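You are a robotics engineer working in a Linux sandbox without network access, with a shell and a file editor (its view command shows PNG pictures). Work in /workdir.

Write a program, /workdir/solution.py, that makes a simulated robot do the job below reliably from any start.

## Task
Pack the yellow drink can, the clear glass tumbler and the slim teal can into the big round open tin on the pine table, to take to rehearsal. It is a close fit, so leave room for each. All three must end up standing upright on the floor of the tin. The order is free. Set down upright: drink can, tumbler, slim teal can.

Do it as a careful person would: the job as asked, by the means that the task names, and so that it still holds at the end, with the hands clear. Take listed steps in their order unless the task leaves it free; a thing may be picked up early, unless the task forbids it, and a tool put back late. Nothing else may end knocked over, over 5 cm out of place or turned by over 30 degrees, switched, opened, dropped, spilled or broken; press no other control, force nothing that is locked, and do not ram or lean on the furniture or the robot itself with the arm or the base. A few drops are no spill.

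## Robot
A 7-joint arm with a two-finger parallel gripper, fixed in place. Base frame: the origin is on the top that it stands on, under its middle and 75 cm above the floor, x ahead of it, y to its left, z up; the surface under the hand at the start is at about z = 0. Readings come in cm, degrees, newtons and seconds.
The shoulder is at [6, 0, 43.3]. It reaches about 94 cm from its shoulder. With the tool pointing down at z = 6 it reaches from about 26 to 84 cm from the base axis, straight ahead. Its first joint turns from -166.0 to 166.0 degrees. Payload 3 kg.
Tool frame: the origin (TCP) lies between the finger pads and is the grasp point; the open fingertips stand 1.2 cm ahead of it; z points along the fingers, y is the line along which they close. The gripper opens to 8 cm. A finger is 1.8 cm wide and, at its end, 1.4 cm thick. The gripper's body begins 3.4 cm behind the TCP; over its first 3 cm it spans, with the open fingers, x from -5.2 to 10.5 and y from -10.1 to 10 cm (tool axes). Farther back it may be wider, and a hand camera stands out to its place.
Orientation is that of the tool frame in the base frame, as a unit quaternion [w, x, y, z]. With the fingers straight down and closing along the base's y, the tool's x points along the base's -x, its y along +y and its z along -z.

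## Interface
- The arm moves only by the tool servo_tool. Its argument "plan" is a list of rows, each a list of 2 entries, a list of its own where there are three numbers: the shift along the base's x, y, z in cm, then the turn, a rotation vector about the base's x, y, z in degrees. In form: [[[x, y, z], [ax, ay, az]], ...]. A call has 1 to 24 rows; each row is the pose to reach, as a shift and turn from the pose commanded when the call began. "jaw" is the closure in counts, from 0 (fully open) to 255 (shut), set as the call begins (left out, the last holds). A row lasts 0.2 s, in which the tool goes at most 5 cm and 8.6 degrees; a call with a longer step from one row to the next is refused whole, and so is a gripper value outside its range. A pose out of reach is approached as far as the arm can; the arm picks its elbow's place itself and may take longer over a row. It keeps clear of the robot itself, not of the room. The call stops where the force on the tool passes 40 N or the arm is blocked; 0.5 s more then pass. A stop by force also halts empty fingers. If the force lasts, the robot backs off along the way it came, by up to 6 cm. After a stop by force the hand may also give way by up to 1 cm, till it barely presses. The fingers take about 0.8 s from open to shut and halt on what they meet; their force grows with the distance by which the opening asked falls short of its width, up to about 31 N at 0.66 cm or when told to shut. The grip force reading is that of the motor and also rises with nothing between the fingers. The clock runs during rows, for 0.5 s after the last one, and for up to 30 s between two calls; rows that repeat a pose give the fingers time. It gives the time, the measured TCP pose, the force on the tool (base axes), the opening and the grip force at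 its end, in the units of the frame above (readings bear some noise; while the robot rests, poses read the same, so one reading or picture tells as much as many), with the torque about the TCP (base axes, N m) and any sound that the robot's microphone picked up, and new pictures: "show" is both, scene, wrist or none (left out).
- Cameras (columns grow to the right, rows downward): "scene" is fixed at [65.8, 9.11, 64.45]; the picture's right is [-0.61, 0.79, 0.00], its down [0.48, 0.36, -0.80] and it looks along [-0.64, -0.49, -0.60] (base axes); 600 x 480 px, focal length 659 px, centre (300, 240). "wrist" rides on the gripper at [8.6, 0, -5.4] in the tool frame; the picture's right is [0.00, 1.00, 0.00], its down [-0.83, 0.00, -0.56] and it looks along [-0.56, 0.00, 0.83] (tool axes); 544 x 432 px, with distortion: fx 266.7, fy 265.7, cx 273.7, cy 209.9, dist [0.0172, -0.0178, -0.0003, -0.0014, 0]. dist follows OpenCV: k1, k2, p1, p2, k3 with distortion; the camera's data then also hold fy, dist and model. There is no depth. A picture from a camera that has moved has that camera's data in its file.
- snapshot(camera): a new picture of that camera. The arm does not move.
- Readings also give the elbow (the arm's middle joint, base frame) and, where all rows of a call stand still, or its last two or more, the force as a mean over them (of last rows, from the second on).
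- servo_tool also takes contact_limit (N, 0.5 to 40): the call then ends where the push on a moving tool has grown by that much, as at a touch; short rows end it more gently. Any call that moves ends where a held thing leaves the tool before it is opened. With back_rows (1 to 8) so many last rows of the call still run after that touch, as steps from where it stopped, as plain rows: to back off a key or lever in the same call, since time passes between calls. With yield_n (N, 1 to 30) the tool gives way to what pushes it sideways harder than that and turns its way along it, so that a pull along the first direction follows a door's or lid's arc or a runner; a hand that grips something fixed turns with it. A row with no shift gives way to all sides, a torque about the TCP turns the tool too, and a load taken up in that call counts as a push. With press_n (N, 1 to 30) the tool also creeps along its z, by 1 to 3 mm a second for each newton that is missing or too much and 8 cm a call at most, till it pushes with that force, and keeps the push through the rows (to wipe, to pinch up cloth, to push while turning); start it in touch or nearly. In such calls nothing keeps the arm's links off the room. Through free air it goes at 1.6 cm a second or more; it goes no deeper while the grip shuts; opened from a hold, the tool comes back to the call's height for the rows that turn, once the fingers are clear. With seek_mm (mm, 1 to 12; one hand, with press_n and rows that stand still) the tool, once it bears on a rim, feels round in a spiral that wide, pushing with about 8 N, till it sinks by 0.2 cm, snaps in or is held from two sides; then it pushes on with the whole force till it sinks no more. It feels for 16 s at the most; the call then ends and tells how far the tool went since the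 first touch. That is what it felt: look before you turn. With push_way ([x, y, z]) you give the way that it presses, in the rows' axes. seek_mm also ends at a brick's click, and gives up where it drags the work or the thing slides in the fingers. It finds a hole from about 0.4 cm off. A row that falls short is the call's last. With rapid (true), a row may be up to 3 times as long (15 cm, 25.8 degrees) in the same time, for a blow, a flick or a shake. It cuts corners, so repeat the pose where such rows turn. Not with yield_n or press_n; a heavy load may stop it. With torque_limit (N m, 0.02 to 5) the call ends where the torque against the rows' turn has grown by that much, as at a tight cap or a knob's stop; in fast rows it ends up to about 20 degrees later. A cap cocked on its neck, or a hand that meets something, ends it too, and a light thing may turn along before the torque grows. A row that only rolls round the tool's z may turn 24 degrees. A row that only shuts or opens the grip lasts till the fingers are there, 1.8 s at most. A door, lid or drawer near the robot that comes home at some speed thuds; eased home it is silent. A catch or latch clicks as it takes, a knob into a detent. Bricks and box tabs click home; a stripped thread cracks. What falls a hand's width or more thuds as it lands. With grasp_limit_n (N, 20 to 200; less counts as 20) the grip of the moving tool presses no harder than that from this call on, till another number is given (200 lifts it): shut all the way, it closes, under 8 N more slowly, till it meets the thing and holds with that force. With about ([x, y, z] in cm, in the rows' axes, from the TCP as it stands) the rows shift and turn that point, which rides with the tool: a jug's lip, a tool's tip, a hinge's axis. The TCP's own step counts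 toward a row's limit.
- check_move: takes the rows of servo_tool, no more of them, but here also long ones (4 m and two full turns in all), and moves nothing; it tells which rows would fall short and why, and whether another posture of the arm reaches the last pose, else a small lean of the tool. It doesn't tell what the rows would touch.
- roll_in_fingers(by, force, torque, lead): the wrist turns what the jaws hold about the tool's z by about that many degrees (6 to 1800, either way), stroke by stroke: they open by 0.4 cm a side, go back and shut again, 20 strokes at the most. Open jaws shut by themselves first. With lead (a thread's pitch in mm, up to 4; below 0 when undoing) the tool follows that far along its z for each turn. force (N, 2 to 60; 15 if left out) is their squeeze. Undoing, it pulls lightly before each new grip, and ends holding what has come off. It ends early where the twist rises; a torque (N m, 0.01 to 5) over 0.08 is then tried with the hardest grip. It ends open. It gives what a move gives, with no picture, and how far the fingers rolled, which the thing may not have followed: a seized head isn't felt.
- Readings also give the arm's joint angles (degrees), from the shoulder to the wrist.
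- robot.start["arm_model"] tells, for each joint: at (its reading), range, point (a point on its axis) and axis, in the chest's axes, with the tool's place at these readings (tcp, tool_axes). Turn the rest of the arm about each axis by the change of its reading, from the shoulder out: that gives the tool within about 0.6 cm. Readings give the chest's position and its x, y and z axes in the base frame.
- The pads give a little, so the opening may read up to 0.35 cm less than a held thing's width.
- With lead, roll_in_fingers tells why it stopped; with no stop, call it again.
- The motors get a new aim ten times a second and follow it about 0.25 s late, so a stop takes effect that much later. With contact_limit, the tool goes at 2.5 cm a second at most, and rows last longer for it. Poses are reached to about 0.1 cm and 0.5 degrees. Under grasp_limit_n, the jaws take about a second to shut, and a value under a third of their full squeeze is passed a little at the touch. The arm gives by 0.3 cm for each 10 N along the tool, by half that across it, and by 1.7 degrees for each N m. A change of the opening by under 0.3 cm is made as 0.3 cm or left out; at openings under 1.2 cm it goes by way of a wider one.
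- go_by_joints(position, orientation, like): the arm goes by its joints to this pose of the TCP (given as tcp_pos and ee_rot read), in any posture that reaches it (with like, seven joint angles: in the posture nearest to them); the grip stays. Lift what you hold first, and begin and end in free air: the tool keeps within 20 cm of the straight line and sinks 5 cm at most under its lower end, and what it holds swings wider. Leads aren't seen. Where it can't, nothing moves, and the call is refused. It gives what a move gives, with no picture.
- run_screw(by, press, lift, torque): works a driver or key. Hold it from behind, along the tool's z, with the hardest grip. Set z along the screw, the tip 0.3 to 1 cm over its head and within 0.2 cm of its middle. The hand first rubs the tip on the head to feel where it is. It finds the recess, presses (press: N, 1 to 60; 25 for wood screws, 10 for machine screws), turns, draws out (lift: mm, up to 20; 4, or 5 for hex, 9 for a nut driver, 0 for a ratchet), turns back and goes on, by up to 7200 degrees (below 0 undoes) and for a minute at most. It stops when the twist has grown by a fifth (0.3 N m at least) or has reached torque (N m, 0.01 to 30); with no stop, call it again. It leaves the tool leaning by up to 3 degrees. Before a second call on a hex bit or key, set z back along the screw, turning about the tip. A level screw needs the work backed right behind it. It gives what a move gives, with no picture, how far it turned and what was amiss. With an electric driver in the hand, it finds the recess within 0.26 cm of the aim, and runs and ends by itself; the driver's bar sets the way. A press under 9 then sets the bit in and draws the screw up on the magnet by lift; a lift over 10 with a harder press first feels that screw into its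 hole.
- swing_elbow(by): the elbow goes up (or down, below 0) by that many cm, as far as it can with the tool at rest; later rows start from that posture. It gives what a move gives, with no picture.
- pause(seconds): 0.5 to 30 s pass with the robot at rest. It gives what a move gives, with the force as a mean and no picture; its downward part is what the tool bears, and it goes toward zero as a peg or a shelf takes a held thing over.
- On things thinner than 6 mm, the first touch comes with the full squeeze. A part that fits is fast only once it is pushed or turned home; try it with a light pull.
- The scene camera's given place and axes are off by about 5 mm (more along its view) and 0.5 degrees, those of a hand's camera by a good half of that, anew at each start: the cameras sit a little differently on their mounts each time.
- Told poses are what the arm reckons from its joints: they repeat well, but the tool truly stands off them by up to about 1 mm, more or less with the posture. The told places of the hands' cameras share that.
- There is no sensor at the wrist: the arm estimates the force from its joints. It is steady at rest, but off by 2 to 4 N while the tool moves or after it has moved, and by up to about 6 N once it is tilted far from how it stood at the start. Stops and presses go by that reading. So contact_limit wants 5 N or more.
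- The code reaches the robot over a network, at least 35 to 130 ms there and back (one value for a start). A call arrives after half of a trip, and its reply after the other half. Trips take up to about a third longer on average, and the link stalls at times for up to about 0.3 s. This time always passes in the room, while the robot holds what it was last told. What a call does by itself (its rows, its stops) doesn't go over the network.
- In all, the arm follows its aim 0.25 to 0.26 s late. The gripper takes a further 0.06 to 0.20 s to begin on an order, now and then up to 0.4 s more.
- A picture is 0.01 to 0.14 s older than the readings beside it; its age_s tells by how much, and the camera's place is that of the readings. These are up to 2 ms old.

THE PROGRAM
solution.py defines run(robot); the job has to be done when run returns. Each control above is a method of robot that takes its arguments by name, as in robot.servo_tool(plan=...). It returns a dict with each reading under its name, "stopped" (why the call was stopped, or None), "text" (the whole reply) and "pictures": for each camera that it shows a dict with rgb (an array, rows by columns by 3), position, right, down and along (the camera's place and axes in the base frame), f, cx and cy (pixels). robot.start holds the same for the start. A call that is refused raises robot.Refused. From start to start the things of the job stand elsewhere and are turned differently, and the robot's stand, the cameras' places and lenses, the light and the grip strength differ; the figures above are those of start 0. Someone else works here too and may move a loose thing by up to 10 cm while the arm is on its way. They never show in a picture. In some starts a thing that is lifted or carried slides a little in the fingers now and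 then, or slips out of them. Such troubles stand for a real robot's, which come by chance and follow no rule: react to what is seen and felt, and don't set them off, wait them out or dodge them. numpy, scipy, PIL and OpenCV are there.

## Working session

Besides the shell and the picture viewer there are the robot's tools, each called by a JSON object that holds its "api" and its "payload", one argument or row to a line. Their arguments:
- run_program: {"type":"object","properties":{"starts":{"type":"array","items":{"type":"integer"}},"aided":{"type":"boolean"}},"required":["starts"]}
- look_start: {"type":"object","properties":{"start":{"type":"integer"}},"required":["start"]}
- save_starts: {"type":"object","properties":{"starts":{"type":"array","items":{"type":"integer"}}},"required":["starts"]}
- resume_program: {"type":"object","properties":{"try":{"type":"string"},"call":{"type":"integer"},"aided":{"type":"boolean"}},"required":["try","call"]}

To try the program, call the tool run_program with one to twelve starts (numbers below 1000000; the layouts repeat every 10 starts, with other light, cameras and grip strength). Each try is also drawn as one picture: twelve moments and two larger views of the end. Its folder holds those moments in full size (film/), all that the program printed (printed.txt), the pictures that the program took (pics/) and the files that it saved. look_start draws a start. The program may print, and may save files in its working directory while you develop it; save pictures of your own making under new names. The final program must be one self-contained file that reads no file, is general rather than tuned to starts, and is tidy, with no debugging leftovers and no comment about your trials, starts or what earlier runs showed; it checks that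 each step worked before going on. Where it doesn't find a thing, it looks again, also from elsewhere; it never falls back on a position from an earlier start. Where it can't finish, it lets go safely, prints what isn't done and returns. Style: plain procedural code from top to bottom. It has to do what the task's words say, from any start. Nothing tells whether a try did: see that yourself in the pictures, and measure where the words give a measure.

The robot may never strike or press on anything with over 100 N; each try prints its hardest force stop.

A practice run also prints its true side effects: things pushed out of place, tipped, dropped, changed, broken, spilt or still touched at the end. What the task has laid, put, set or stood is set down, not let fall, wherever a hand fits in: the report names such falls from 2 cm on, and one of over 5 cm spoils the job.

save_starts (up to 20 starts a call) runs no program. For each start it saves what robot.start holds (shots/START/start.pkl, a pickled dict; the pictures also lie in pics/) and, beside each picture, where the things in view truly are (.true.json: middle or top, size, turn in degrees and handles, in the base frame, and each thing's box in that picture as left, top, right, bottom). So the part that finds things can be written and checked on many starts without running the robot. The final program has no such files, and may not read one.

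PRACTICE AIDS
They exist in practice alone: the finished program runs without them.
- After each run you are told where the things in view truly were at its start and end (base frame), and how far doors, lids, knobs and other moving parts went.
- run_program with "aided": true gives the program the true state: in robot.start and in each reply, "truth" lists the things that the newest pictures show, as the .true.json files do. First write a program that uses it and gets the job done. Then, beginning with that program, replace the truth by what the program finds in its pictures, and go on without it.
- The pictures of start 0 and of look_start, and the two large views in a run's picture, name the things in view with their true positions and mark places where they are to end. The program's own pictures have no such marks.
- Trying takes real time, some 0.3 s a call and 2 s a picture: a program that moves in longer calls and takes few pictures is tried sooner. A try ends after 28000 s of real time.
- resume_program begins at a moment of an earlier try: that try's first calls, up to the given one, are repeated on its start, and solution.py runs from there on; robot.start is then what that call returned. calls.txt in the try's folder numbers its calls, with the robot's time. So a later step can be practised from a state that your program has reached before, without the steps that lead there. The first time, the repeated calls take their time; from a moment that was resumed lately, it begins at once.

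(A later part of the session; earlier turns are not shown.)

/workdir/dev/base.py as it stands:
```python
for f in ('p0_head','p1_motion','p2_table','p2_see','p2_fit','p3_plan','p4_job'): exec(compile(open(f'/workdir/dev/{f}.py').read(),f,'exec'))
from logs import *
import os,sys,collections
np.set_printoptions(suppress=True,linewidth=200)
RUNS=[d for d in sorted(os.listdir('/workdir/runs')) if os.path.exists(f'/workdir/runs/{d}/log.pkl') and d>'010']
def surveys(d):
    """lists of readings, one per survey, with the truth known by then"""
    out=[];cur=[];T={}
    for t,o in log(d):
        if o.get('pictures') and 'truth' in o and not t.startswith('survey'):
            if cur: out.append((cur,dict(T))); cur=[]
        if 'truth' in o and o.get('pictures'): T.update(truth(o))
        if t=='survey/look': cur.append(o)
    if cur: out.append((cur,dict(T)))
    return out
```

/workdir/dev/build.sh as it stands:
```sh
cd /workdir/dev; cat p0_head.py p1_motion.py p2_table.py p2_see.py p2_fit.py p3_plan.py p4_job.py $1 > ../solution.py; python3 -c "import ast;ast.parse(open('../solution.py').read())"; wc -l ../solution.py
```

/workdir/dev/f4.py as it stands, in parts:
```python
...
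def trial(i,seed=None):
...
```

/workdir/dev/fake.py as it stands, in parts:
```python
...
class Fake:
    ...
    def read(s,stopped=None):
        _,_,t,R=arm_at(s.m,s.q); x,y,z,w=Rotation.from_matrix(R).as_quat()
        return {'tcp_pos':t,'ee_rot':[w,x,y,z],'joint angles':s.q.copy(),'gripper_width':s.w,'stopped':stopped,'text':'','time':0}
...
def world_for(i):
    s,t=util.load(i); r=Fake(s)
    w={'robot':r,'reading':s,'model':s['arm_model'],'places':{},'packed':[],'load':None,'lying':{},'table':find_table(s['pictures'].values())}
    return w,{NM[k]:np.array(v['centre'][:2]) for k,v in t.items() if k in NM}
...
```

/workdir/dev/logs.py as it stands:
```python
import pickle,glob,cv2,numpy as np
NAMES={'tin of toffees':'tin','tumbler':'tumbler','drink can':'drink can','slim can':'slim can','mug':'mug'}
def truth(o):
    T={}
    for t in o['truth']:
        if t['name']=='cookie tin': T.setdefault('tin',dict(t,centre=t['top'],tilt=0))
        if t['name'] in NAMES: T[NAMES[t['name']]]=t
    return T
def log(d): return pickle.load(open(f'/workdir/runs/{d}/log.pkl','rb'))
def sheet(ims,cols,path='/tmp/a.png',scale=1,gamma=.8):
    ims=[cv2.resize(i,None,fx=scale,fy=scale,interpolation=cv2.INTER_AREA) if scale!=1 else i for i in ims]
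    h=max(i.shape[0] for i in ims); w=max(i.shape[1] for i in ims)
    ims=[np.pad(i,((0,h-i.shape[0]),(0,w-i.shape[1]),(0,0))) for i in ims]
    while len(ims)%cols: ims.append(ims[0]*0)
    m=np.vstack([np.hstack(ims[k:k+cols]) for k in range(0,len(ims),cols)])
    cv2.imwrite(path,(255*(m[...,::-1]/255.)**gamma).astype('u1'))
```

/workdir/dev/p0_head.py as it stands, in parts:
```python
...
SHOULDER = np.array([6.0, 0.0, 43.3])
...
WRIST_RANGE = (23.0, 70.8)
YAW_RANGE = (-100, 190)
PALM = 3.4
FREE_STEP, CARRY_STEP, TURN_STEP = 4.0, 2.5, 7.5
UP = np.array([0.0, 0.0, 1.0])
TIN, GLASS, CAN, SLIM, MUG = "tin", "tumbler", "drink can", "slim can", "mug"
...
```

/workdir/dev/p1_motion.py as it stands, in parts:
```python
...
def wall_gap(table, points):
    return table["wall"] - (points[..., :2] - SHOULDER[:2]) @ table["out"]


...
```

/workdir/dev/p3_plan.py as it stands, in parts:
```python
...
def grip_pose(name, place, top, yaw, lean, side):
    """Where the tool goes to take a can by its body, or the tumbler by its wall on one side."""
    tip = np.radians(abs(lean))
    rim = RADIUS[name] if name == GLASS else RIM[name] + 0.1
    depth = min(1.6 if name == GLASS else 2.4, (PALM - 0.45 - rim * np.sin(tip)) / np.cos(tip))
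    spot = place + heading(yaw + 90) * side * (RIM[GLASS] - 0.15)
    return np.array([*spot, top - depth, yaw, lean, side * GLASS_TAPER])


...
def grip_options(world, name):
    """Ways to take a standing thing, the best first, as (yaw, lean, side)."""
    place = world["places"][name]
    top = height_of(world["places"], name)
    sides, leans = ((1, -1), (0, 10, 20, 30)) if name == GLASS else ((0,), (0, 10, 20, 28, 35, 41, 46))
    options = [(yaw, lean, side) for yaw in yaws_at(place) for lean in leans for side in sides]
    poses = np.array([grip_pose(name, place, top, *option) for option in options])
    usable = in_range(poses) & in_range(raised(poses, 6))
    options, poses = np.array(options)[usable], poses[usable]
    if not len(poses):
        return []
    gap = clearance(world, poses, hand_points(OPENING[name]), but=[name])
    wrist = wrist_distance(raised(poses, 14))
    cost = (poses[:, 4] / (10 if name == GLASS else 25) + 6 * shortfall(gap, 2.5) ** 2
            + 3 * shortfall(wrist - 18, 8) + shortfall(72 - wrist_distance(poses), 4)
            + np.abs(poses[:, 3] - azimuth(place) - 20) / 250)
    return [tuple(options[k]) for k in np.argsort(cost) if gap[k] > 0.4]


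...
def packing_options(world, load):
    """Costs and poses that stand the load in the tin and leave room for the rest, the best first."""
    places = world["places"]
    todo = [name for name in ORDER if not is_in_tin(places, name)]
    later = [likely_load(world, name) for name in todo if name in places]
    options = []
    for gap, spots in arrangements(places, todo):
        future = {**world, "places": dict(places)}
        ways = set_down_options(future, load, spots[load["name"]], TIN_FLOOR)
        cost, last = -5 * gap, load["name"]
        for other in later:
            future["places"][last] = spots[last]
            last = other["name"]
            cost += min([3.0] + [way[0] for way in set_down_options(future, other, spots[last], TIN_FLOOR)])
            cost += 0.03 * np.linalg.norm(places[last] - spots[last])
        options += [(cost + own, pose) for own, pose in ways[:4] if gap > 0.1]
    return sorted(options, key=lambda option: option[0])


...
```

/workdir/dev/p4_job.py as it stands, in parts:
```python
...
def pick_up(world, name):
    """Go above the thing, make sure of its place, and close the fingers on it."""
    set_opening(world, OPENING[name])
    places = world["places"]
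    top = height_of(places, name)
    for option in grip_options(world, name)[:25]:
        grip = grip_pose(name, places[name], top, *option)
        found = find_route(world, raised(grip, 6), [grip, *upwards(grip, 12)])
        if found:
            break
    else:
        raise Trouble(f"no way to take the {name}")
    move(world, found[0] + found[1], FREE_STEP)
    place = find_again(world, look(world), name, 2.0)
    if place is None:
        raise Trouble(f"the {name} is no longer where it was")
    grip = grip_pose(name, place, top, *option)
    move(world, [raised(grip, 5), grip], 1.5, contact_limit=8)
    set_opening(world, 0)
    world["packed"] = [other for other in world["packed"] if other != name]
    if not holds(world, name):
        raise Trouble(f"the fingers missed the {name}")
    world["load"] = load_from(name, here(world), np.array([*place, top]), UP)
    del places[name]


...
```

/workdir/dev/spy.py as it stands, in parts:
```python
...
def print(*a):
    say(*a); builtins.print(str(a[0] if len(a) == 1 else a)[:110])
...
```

```bash
cd /workdir/dev && python3 - <<'E'
s=open('p3_plan.py').read()
s=s.replace("((1, -1), (0, 10, 20, 30)) if name == GLASS else ((0,), (0, 10, 20, 28, 35, 41, 46))","((1, -1), LEANS[:-1]) if name == GLASS else ((0,), LEANS)")
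s=s.replace("cost = (poses[:, 4] / (10 if name == GLASS else 25) + 6","cost = (np.maximum(poses[:, 4], -2.5 * poses[:, 4]) / (10 if name == GLASS else 25) + 6")
s=s.replace("    depth = min(1.6 if name == GLASS else 2.4, (PALM - 0.45 - rim * np.sin(tip)) / np.cos(tip))","    depth = np.clip((PALM - 0.45 - rim * np.sin(tip)) / np.cos(tip), 0.7, 1.6 if name == GLASS else 2.4)")
s=s.replace("min([3.0] +","min([6.0] +")
open('p3_plan.py','w').write(s)
s=open('p0_head.py').read()
s=s.replace("YAW_RANGE = (-100, 190)\n","YAW_RANGE = (-100, 190)\nLEANS = (-25, -15, 0, 10, 20, 28, 35, 41, 46)\n")
open('p0_head.py','w').write(s)
E
cat > f5.py <<'E'
__name__='x'
exec(open('f4.py').read())
for i in range(10):
    w,P=world_for(i); print(i,{n:(round(float(np.linalg.norm(p-SHOULDER[:2]))),round(float(wall_gap(w['table'],p)))) for n,p in P.items()})
for seed in (6,9,23,25,27,29,31,35,49,56,61,69,75,76):
    print(seed,str(trial(seed%60,seed)).replace('no way to ','').replace(' the ',' ')[:330])
E
python3 f5.py
```

```text
0 {'drink can': (19, 34), 'tumbler': (46, 39), 'slim can': (54, 21), 'tin': (35, 16)}
1 {'drink can': (61, 27), 'tumbler': (61, 43), 'slim can': (83, 15), 'tin': (43, 23)}
2 {'drink can': (50, 38), 'tumbler': (34, 32), 'slim can': (82, 21), 'tin': (47, 11)}
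3 {'drink can': (18, 31), 'tumbler': (32, 33), 'slim can': (43, 33), 'tin': (51, 9)}
4 {'drink can': (68, 43), 'tumbler': (78, 41), 'slim can': (79, 20), 'tin': (60, 19)}
5 {'drink can': (40, 50), 'tumbler': (69, 47), 'slim can': (85, 32), 'tin': (31, 23)}
6 {'drink can': (40, 36), 'tumbler': (63, 41), 'slim can': (86, 12), 'tin': (47, 18)}
7 {'drink can': (36, 45), 'tumbler': (61, 44), 'slim can': (72, 22), 'tin': (49, 25)}
8 {'drink can': (62, 43), 'tumbler': (55, 28), 'slim can': (57, 18), 'tin': (39, 16)}
9 {'drink can': (17, 29), 'tumbler': (41, 37), 'slim can': (54, 37), 'tin': (40, 17)}
6 (2, [], ['take slim can', 'take slim can', 'take slim can', 'take slim can', 'take slim can', 'take slim can'], 'h7.9 tu y54 l-0 h8.4 dr y50 l-0', '3.7s', {'tin': (37, 23), 'tumbler': (41, 48), 'drink can': (59, 35), 'slim can': (33, 7)})
9 (2, [], ['take slim can', 'take slim can', 'take slim can', 'take slim can', 'take slim can', 'take slim can'], 'h8.3 tu y81 l-0 h13.9 dr y-70 l20', '4.2s', {'tin': (33, 30), 'tumbler': (70, 36), 'drink can': (81, 43), 'slim can': (39, 4)})
23 (3, [], ['take tumbler', 'take tumbler'], 'h6.9 dr y170 l20 h7.6 sl y65 l28 h9.7 tu y123 l41', '3.7s', {'tin': (64, 15), 'tumbler': (18, 34), 'drink can': (80, 14), 'slim can': (25, 37)})
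25 (3, [], [], 'h8.0 tu y31 l-0 h10.1 dr y80 l28 h7.5 sl y125 l28', '3.6s', {'tin': (46, 11), 'tumbler': (76, 11), 'drink can': (26, 39), 'slim can': (83, 20)})
27 (3, [], ['set drink can down'], 'h8.3 tu y54 l-0 h1.5 dr y-10 l-25 h11.4 dr y-55 l-0 h7.5 sl y50 l28', '5.9s', {'tin': (38, 15), 'tumbler': (36, 46), 'drink can': (76, 5), 'slim can': (84, 23)})
29 (3, [], [], 'h8.2 tu y16 l-0 h12.7 dr y35 l35 h8.7 sl y-40 l-25', '3.1s', {'tin': (50, 28), 'tumbler': (42, 11), 'drink can': (21, 22), 'slim can': (53, 5)})
31 (2, [], ['take tumbler', 'take tumbler', 'take tumbler', 'take tumbler', 'take tumbler', 'take tumbler'], 'h7.2 dr y65 l20 h8.1 sl y20 l20', '4.9s', {'tin': (46, 33), 'tumbler': (27, 8), 'drink can': (27, 48), 'slim can': (26, 24)})
35 (2, [], ['take slim can', 'take slim can', 'take slim can', 'take slim can', 'take slim can', 'take slim can'], 'h8.6 tu y79 l-0 h14.2 dr y35 l-25', '6.0s', {'tin': (45, 41), 'tumbler': (81, 40), 'drink can': (49, 5), 'slim can': (34, 5)})
49 (3, [], [], 'h7.8 tu y24 l41 h9.5 dr y5 l-0 h10.9 sl y20 l-25', '3.9s', {'tin': (58, 23), 'tumbler': (17, 44), 'drink can': (66, 46), 'slim can': (64, 5)})
56 (3, [], ['take slim can'], 'h15.9 tu y23 l20 h10.2 dr y-55 l-0 h7.1 sl y20 l-15', '5.7s', {'tin': (66, 28), 'tumbler': (27, 32), 'drink can': (37, 31), 'slim can': (41, 6)})
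61 (3, [], [], 'h8.1 tu y17 l-0 h15.3 dr y-55 l-25 h8.7 sl y20 l20', '3.1s', {'tin': (65, 25), 'tumbler': (51, 9), 'drink can': (80, 6), 'slim can': (81, 27)})
69 (3, [], ['set drink can down'], 'h7.4 tu y24 l-0 h1.6 dr y20 l-25 h8.0 dr y-85 l-0 h6.2 sl y5 l-0', '7.8s', {'tin': (50, 39), 'tumbler': (69, 26), 'drink can': (56, 5), 'slim can': (65, 48)})
75 (3, [], [], 'h8.6 tu y32 l41 h10.6 dr y-25 l-25 h8.8 sl y50 l-0', '3.3s', {'tin': (63, 41), 'tumbler': (18, 23), 'drink can': (81, 6), 'slim can': (77, 22)})
76 (2, [], ['take slim can', 'take slim can', 'take slim can', 'take slim can', 'take slim can', 'take slim can'], 'h7.7 tu y-31 l-0 h14.2 dr y80 l46', '3.4s', {'tin': (33, 29), 'tumbler': (41, 14), 'drink can': (18, 19), 'slim can': (28, 6)})
```

```bash
cd /workdir/dev && sh build.sh spy.py
```

```text
986 ../solution.py
```

{"api": "run_program", "payload": {
  "starts": [33,36,41,42,43,44,45,46,47,48,49,50],
  "aided": true
}}

```text
start 33: the program ran to its end; ended at 220 s after 160 calls; force stops 0; side effects: none; picture: runs/012_start33/film.png
truly, at the start (base frame, cm): drink can middle [22.1, 8.1, 5.8], turned 31.0 degrees; cookie tin top [56.1, 11.0, 0.4], turned 25.0 degrees; tumbler middle [31.2, 20.4, 4.6], turned 45.0 degrees; slim can middle [39.4, 27.6, 6.7], turned 47.0 degrees; tin of toffees middle [56.1, 11.0, 3.8], turned 25.0 degrees; mug middle [86.5, 33.8, 4.8], turned -45.0 degrees
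truly, at the end (base frame, cm): drink can middle [51.8, 9.5, 6.2], turned 156.0 degrees; tumbler middle [59.8, 10.4, 5.0], turned -74.0 degrees; slim can middle [54.6, 15.9, 7.1], turned 85.0 degrees; tin of toffees middle [56.1, 11.0, 3.8], turned 25.0 degrees
Trying again: the drink can slipped out

start 36: the program ran to its end; ended at 197 s after 145 calls; force stops 0; side effects: none; picture: runs/012_start36/film.png
truly, at the start (base frame, cm): drink can middle [32.9, 29.6, 5.8], turned -45.0 degrees; cookie tin top [48.9, 20.2, 0.4], turned -133.0 degrees; tumbler middle [45.0, 49.3, 4.6], turned -45.0 degrees; slim can middle [80.2, 43.4, 6.7], turned 59.0 degrees; tin of toffees middle [48.9, 20.2, 3.8], turned -133.0 degrees
truly, at the end (base frame, cm): drink can middle [53.5, 20.3, 6.2], turned -115.0 degrees; cookie tin top [48.9, 20.2, 0.4], turned -133.0 degrees; tumbler middle [45.5, 18.3, 5.0], turned -50.0 degrees; slim can middle [48.6, 25.2, 7.1], turned -11.0 degrees; tin of toffees middle [48.9, 20.2, 3.8], turned -133.0 degrees
Trying again: the tumbler is no longer where it was

start 41: the program ran to its end; ended at 160 s after 116 calls; force stops 0; side effects: none; picture: runs/012_start41/film.png
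truly, at the start (base frame, cm): drink can middle [53.7, 38.2, 5.8], turned -130.0 degrees; cookie tin top [43.1, 22.2, 0.4], turned 143.0 degrees; tumbler middle [41.2, 49.3, 4.6], turned 47.0 degrees; slim can middle [76.2, 43.7, 6.7], turned 47.0 degrees; tin of toffees middle [43.1, 22.2, 3.8], turned 143.0 degrees; lid middle [19.8, -12.7, 0.9], turned -45.0 degrees
truly, at the end (base frame, cm): drink can middle [38.9, 23.6, 6.2], turned -28.0 degrees; tumbler middle [45.7, 19.3, 5.0], turned 20.0 degrees; slim can middle [45.1, 27.0, 7.1], turned -91.0 degrees; tin of toffees middle [43.1, 22.2, 3.8], turned 143.0 degrees
Trying again: the slim can is not seen where it was set down

start 42: the program ran to its end; ended at 161 s after 114 calls; force stops 0; side effects: none; picture: runs/012_start42/film.png
truly, at the start (base frame, cm): drink can middle [41.1, 35.4, 5.8], turned -68.0 degrees; cookie tin top [52.4, 8.3, 0.4], turned -14.0 degrees; tumbler middle [33.7, 20.2, 4.6], turned -143.0 degrees; slim can middle [74.9, 44.7, 6.7], turned -138.0 degrees; tin of toffees middle [52.4, 8.3, 3.8], turned -14.0 degrees
truly, at the end (base frame, cm): drink can middle [47.6, 8.4, 6.2], turned -132.0 degrees; tumbler middle [55.6, 6.7, 5.0], turned 93.0 degrees; slim can middle [52.3, 13.6, 7.1], turned 100.0 degrees; tin of toffees middle [52.4, 8.3, 3.8], turned -14.0 degrees

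start 43: the program ran to its end; ended at 265 s after 194 calls; force stops 0; side effects: none; picture: runs/012_start43/film.png
truly, at the start (base frame, cm): drink can middle [22.1, 8.1, 5.8], turned 31.0 degrees; cookie tin top [56.1, 11.0, 0.4], turned 25.0 degrees; tumbler middle [31.2, 20.4, 4.6], turned 45.0 degrees; slim can middle [39.4, 27.6, 6.7], turned 47.0 degrees; tin of toffees middle [56.1, 11.0, 3.8], turned 25.0 degrees; mug middle [86.5, 33.8, 4.8], turned -45.0 degrees
truly, at the end (base frame, cm): drink can middle [51.8, 9.5, 6.2], turned 173.0 degrees; tumbler middle [59.8, 10.5, 5.0], turned -74.0 degrees; slim can middle [54.5, 15.9, 7.1], turned 88.0 degrees; tin of toffees middle [56.1, 11.0, 3.8], turned 25.0 degrees
Trying again: the slim can slipped out
Trying again: the slim can slipped out

start 44: the program ran to its end; ended at 216 s after 153 calls; force stops 0; side effects: none; picture: runs/012_start44/film.png
truly, at the start (base frame, cm): drink can middle [46.9, 54.0, 5.8], turned -17.0 degrees; cookie tin top [57.1, 30.9, 0.4], turned -166.0 degrees; tumbler middle [55.6, 60.1, 4.6], turned -138.0 degrees; slim can middle [70.4, 45.0, 6.7], turned -41.0 degrees; tin of toffees middle [57.1, 30.9, 3.8], turned -166.0 degrees
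truly, at the end (base frame, cm): drink can middle [52.9, 29.0, 6.2], turned -68.0 degrees; tumbler middle [61.0, 30.5, 5.0], turned 61.0 degrees; slim can middle [55.4, 35.6, 7.1], turned 5.0 degrees
Trying again: the drink can slipped out

start 45: the program ran to its end; ended at 302 s after 225 calls; force stops 0; side effects: glass was dropped, not set down; tumbler was let fall 6 cm into its place; picture: runs/012_start45/film.png
truly, at the start (base frame, cm): drink can middle [25.1, 35.4, 5.8], turned -33.0 degrees; cookie tin top [36.1, 7.7, 0.4], turned 98.0 degrees; tumbler middle [47.8, 54.8, 4.6], turned -132.0 degrees; slim can middle [70.3, 56.1, 6.7], turned -45.0 degrees
truly, at the end (base frame, cm): drink can middle [38.6, 11.5, 6.2], turned -65.0 degrees; cookie tin top [36.1, 7.7, 0.4], turned 98.0 degrees; tumbler middle [32.7, 5.9, 5.0], turned 82.0 degrees; slim can middle [40.2, 4.7, 7.1], turned 117.0 degrees; tin of toffees middle [36.1, 7.7, 3.8], turned 98.0 degrees
Trying again: the tumbler slipped out
Trying again: the drink can is no longer where it was
Trying again: the drink can slipped out

start 46: the program ran to its end; ended at 241 s after 185 calls; force stops 0; side effects: none; picture: runs/012_start46/film.png
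truly, at the start (base frame, cm): drink can middle [32.9, 29.6, 5.8], turned -45.0 degrees; cookie tin top [48.9, 20.2, 0.4], turned -133.0 degrees; tumbler middle [45.0, 49.3, 4.6], turned -45.0 degrees; slim can middle [80.2, 43.4, 6.7], turned 59.0 degrees; tin of toffees middle [48.9, 20.2, 3.8], turned -133.0 degrees
truly, at the end (base frame, cm): drink can middle [51.2, 16.2, 6.2], turned -14.0 degrees; cookie tin top [48.9, 20.2, 0.4], turned -133.0 degrees; tumbler middle [45.6, 22.3, 5.0], turned -75.0 degrees; slim can middle [53.2, 22.8, 7.1], turned -88.0 degrees; tin of toffees middle [48.9, 20.2, 3.8], turned -133.0 degrees
Trying again: the tumbler is no longer where it was
Trying again: the drink can slipped out

start 47: the program ran to its end; ended at 199 s after 145 calls; force stops 0; side effects: none; picture: runs/012_start47/film.png
truly, at the start (base frame, cm): drink can middle [21.3, 32.5, 5.8], turned -140.0 degrees; cookie tin top [45.9, 27.9, 0.4], turned 113.0 degrees; tumbler middle [40.4, 50.1, 4.6], turned 126.0 degrees; slim can middle [64.2, 43.0, 6.7], turned -45.0 degrees; tin of toffees middle [45.9, 27.9, 3.8], turned 113.0 degrees; mug middle [87.4, 46.7, 4.8], turned -45.0 degrees
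truly, at the end (base frame, cm): drink can middle [49.4, 24.9, 6.2], turned -85.0 degrees; cookie tin top [45.9, 27.9, 0.4], turned 113.0 degrees; tumbler middle [42.0, 28.6, 5.0], turned 114.0 degrees; slim can middle [48.8, 32.0, 7.1], turned -45.0 degrees; tin of toffees middle [45.9, 27.9, 3.8], turned 113.0 degrees
Trying again: the tumbler is no longer where it was

start 48: the program ran to its end; ended at 150 s after 111 calls; force stops 0; side effects: none; picture: runs/012_start48/film.png
truly, at the start (base frame, cm): drink can middle [41.7, 50.3, 5.8], turned -162.0 degrees; cookie tin top [42.5, 13.9, 0.4], turned 73.0 degrees; tumbler middle [48.0, 35.6, 4.6], turned 126.0 degrees; slim can middle [55.1, 28.6, 6.7], turned -45.0 degrees; tin of toffees middle [42.5, 13.9, 3.8], turned 73.0 degrees
truly, at the end (base frame, cm): drink can middle [40.1, 17.7, 6.2], turned -114.0 degrees; tumbler middle [42.6, 10.0, 5.0], turned 61.0 degrees; slim can middle [47.1, 16.1, 7.1], turned -69.0 degrees; tin of toffees middle [42.5, 13.9, 3.8], turned 73.0 degrees

start 49: the program ran to its end; ended at 158 s after 114 calls; force stops 0; side effects: none; picture: runs/012_start49/film.png
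truly, at the start (base frame, cm): drink can middle [5.4, -16.5, 5.8], turned -27.0 degrees; cookie tin top [11.9, -39.2, 0.4], turned -25.0 degrees; tumbler middle [31.7, -31.9, 4.6], turned 140.0 degrees; slim can middle [41.3, -41.0, 6.7], turned -130.0 degrees
truly, at the end (base frame, cm): drink can middle [14.1, -43.1, 6.2], turned 6.0 degrees; cookie tin top [11.9, -39.2, 0.4], turned -25.0 degrees; tumbler middle [11.8, -35.2, 5.0], turned 108.0 degrees; slim can middle [7.2, -41.5, 7.1], turned -78.0 degrees; tin of toffees middle [11.9, -39.2, 3.8], turned -25.0 degrees

start 50: the program ran to its end; ended at 245 s after 185 calls; force stops 0; side effects: none; picture: runs/012_start50/film.png
truly, at the start (base frame, cm): drink can middle [13.9, -17.2, 5.8], turned -47.0 degrees; cookie tin top [6.4, -34.9, 0.4], turned 161.0 degrees; tumbler middle [37.5, -33.4, 4.6], turned -43.0 degrees; slim can middle [28.2, -49.4, 6.7], turned 50.0 degrees; lid middle [-12.7, -19.8, 0.9], turned -135.0 degrees; tin of toffees middle [6.4, -34.9, 3.8], turned 161.0 degrees
truly, at the end (base frame, cm): drink can middle [10.8, -34.9, 6.2], turned 25.0 degrees; tumbler middle [3.0, -33.3, 5.0], turned -97.0 degrees; slim can middle [6.1, -40.1, 7.1], turned -4.0 degrees; tin of toffees middle [6.4, -34.9, 3.8], turned 161.0 degrees
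Trying again: the tumbler is no longer where it was
Trying again: the drink can slipped out
```

```bash
cd /workdir/runs && cat 012_start45/notes.txt | cut -c1-230 | head -24; grep -H -B1 "left the tool" 012_*/notes.txt | cut -c1-170; cd ../dev; python3 -c "
exec(open('base.py').read())
for t,o in log('012_start45')[20:75]:
    if 'truth' in o and o.get('pictures'): print(o['call'],t,o['time'],truth(o).get(GLASS))
"
```

```text
    4 go_by_joints survey/straighten_arm 5.8 [35.53, 15.87, 34.01] [0.7, 2.5, -0.4] 7.99   [32.7, -8.0, -0.2, 140.3, -7.5, 82.0, -9.5]
survey [] call 27 t 31.1 cpu 3.1 [32.6, 18.6, 37.0, 130.5, 36.1, -0.3] w 7.99 [37.0, -32.0, 15.0, 161.0, -32.0, 61.0, -63.0]
   places {'tin': [36.2, 7.8], 'drink can': [25.1, 35.5], 'slim can': [70.3, 56.1], 'mug': [85.4, 40.1], 'tumbler': [47.9, 54.8]} [] [ 0.09  0.09 -0.33 -0.04 -0.12 -0.2 ] {}
pick_up ['tumbler'] call 33 t 44.6 cpu 0.1 [44.4, 56.0, 7.6, 72.6, -0.4, 3.5] w 0.36 [45.0, 55.0, 12.0, 92.0, -22.0, 34.0, -2.0]
    40 servo_tool pack/carry 53.2 [36.16, 7.11, 17.74] [0.9, 1.9, 1.2] 0.0 stopped in row 14: the held thing left the tool; the commanded pose is now the measured on  
carry [] call 40 t 53.2 cpu 0.8 [36.2, 7.1, 17.7, -72.6, -0.4, 3.5] w 0.0 [34.0, -1.0, -21.0, 169.0, -4.0, 15.0, 89.0]
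Trying again: the tumbler slipped out
free_hand [] call 42 t 56.4 cpu 0.0 [36.2, 7.1, 26.0, -72.6, -0.4, 3.5] w 2.39 [29.0, -22.0, -18.0, 169.0, -13.0, 35.0, 95.0]
    47 go_by_joints survey/straighten_arm 65.5 [35.52, 15.77, 34.05] [1.0, 2.1, -0.7] 7.98   [32.0, -8.1, 0.2, 140.4, -7.2, 82.0, -9.7]
survey [] call 70 t 90.5 cpu 2.8 [32.7, 18.5, 37.0, 130.3, 35.9, -0.1] w 7.98 [36.0, -33.0, 15.0, 162.0, -32.0, 60.0, -63.0]
   places {'tin': [36.1, 7.8], 'drink can': [25.1, 35.5], 'slim can': [70.3, 56.1], 'mug': [85.4, 40.1], 'tumbler': [35.4, 6.6]} [] [ 0.04  0.07 -0.35 -0.09 -0.02 -0.06] {}
pick_up ['tumbler'] call 76 t 102.8 cpu 0.1 [39.0, 7.4, 8.0, 103.0, -0.1, -3.4] w 0.39 [15.0, 26.0, 1.0, 159.0, 12.0, -1.0, -100.0]
carry [] call 82 t 106.2 cpu 0.5 [36.2, 7.0, 17.7, 107.4, 0.2, -3.3] w 0.32 [23.0, -1.0, -10.0, 170.0, -2.0, 14.0, -93.0]
    86 servo_tool pack/set_down 114.5 [36.25, 7.04, 8.36] [0.5, 1.3, -1.6] 0.32 stopped in row 10: the force on the tool changed by as much as was asked; the commanded po  
    87 servo_tool pack/set_down 115.5 [36.27, 7.05, 8.36] [1.4, 0.9, -2.3] 0.32 stopped in row 2: the force on the tool changed by as much as was asked; the commanded pos  
set_down [] call 89 t 118.7 cpu 0.0 [36.2, 7.0, 22.3, 107.8, 0.1, -3.6] w 2.42 [27.0, -13.0, -17.0, 170.0, -10.0, 26.0, -88.0]
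pick_up ['drink can'] call 94 t 124.6 cpu 0.1 [25.2, 35.5, 15.1, 81.5, -0.1, 0.2] w 7.99 [56.0, 14.0, 4.0, 154.0, -6.0, 11.0, -16.0]
Trying again: the drink can is no longer where it was
free_hand [] call 96 t 127.6 cpu 0.0 [25.2, 35.5, 26.1, 81.5, -0.3, 0.2] w 7.99 [54.0, -6.0, 8.0, 156.0, 1.0, 30.0, -21.0]
survey [] call 122 t 156.6 cpu 2.8 [32.5, 18.7, 36.9, 130.2, 36.1, 0.2] w 7.99 [43.0, -32.0, 9.0, 161.0, -35.0, 62.0, -60.0]
   places {'tin': [36.1, 7.8], 'drink can': [24.4, 27.8], 'slim can': [70.2, 55.9], 'mug': [85.3, 40.0], 'tumbler': [32.7, 6.0]} ['tumbler'] [ 0.06  0.18 -0.28  0.04 -0.03  0.03] {}
pick_up ['drink can'] call 128 t 169.2 cpu 0.1 [24.4, 27.9, 9.1, 76.2, 9.9, 0.2] w 6.57 [50.0, 23.0, 2.0, 156.0, -27.0, 11.0, 3.0]
    134 servo_tool pack/carry 172.2 [30.99, 26.12, 13.09] [-0.3, 2.8, -0.9] 0.0 stopped in row 6: the held thing left the tool; the commanded pose is now the measured one  
carry [] call 134 t 172.2 cpu 0.6 [31.0, 26.1, 13.1, 56.0, 9.8, -0.0] w 0.0 [38.0, 16.0, 7.0, 155.0, -12.0, 20.0, -0.0]
012_start43/notes.txt-pick_up ['slim can'] call 76 t 115.9 cpu 0.1 [39.3, 27.6, 11.0, 59.8, 0.1, -0.1] w 5.26 [39.0, 25.0, 0.0, 147.0, -2.0, 8.0, -19.0]
012_start43/notes.txt:    81 servo_tool pack/carry 118.2 [41.79, 25.73, 17.98] [0.1, 0.3, 0.2] 0.45 stopped in row 5: the held thing left the tool; the commanded pose is 
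--
012_start43/notes.txt-pick_up ['slim can'] call 115 t 164.9 cpu 0.1 [39.1, 27.6, 11.0, 59.9, -0.1, -0.1] w 5.24 [32.0, 25.0, 5.0, 147.0, -14.0, 8.0, -10.0]
012_start43/notes.txt:    120 servo_tool pack/carry 167.3 [41.19, 26.03, 17.64] [-0.6, -0.8, 0.0] 0.0 stopped in row 5: the held thing left the tool; the commanded pose i
--
012_start44/notes.txt-pick_up ['drink can'] call 53 t 79.8 cpu 0.1 [47.0, 54.0, 9.1, 72.8, -0.2, -0.0] w 6.59 [61.0, 52.0, -9.0, 92.0, 12.0, 36.0, -27.0]
012_start44/notes.txt:    59 servo_tool pack/carry 82.6 [45.5, 50.64, 13.1] [0.8, 0.1, -0.5] 0.29 stopped in row 5: the held thing left the tool; the commanded pose is no
--
012_start45/notes.txt-pick_up ['tumbler'] call 33 t 44.6 cpu 0.1 [44.4, 56.0, 7.6, 72.6, -0.4, 3.5] w 0.36 [45.0, 55.0, 12.0, 92.0, -22.0, 34.0, -2.0]
012_start45/notes.txt:    40 servo_tool pack/carry 53.2 [36.16, 7.11, 17.74] [0.9, 1.9, 1.2] 0.0 stopped in row 14: the held thing left the tool; the commanded pose is no
--
012_start45/notes.txt-pick_up ['drink can'] call 128 t 169.2 cpu 0.1 [24.4, 27.9, 9.1, 76.2, 9.9, 0.2] w 6.57 [50.0, 23.0, 2.0, 156.0, -27.0, 11.0, 3.0]
012_start45/notes.txt:    134 servo_tool pack/carry 172.2 [30.99, 26.12, 13.09] [-0.3, 2.8, -0.9] 0.0 stopped in row 6: the held thing left the tool; the commanded pose i
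--
012_start46/notes.txt-pick_up ['drink can'] call 84 t 110.5 cpu 0.1 [33.0, 29.5, 9.1, 67.3, -0.0, 0.2] w 6.57 [32.0, 28.0, 7.0, 148.0, -43.0, 5.0, 13.0]
012_start46/notes.txt:    90 servo_tool pack/carry 113.5 [34.03, 25.51, 20.41] [-0.5, -0.6, -1.7] 0.0 stopped in row 7: the held thing left the tool; the commanded pose i
--
012_start50/notes.txt-pick_up ['drink can'] call 86 t 117.6 cpu 0.1 [13.9, -17.3, 10.1, -75.7, 40.9, 0.2] w 6.51 [-68.0, 20.0, -0.0, 161.0, 8.0, 39.0, -0.0]
012_start50/notes.txt:    92 servo_tool pack/carry 120.2 [15.27, -18.8, 14.03] [-1.1, -0.2, -0.2] 0.0 stopped in row 5: the held thing left the tool; the commanded pose i
31 pack/pick_up/look 40.3 {'name': 'tumbler', 'centre': [47.8, 54.8, 4.6], 'size': [8.0, 7.8, 9.2], 'yaw': -132.0, 'tilt': 0, 'foot_top_z': [0.0, 9.2]}
48 survey/look 66.3 {'name': 'tumbler', 'centre': [35.4, 6.5, 5.0], 'size': [8.0, 7.8, 9.2], 'yaw': 82.0, 'tilt': 0, 'foot_top_z': [0.4, 9.6]}
51 survey/look 69.3 {'name': 'tumbler', 'centre': [35.4, 6.5, 5.0], 'size': [8.0, 7.8, 9.2], 'yaw': 82.0, 'tilt': 0, 'foot_top_z': [0.4, 9.6]}
54 survey/look 72.8 {'name': 'tumbler', 'centre': [35.4, 6.5, 5.0], 'size': [8.0, 7.8, 9.2], 'yaw': 82.0, 'tilt': 0, 'foot_top_z': [0.4, 9.6]}
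57 survey/look 75.6 {'name': 'tumbler', 'centre': [35.4, 6.5, 5.0], 'size': [8.0, 7.8, 9.2], 'yaw': 82.0, 'tilt': 0, 'foot_top_z': [0.4, 9.6]}
60 survey/look 79.0 {'name': 'tumbler', 'centre': [35.4, 6.5, 5.0], 'size': [8.0, 7.8, 9.2], 'yaw': 82.0, 'tilt': 0, 'foot_top_z': [0.4, 9.6]}
63 survey/look 82.9 {'name': 'tumbler', 'centre': [35.4, 6.5, 5.0], 'size': [8.0, 7.8, 9.2], 'yaw': 82.0, 'tilt': 0, 'foot_top_z': [0.4, 9.6]}
66 survey/look 87.3 {'name': 'tumbler', 'centre': [35.4, 6.5, 5.0], 'size': [8.0, 7.8, 9.2], 'yaw': 82.0, 'tilt': 0, 'foot_top_z': [0.4, 9.6]}
69 survey/look 90.5 {'name': 'tumbler', 'centre': [35.4, 6.5, 5.0], 'size': [8.0, 7.8, 9.2], 'yaw': 82.0, 'tilt': 0, 'foot_top_z': [0.4, 9.6]}Traceback (most recent call last):
  File "<string>", line 4, in <module>
    if 'truth' in o and o.get('pictures'): print(o['call'],t,o['time'],truth(o).get(GLASS))
                                                             ~^^^^^^^^
KeyError: 'time'
```

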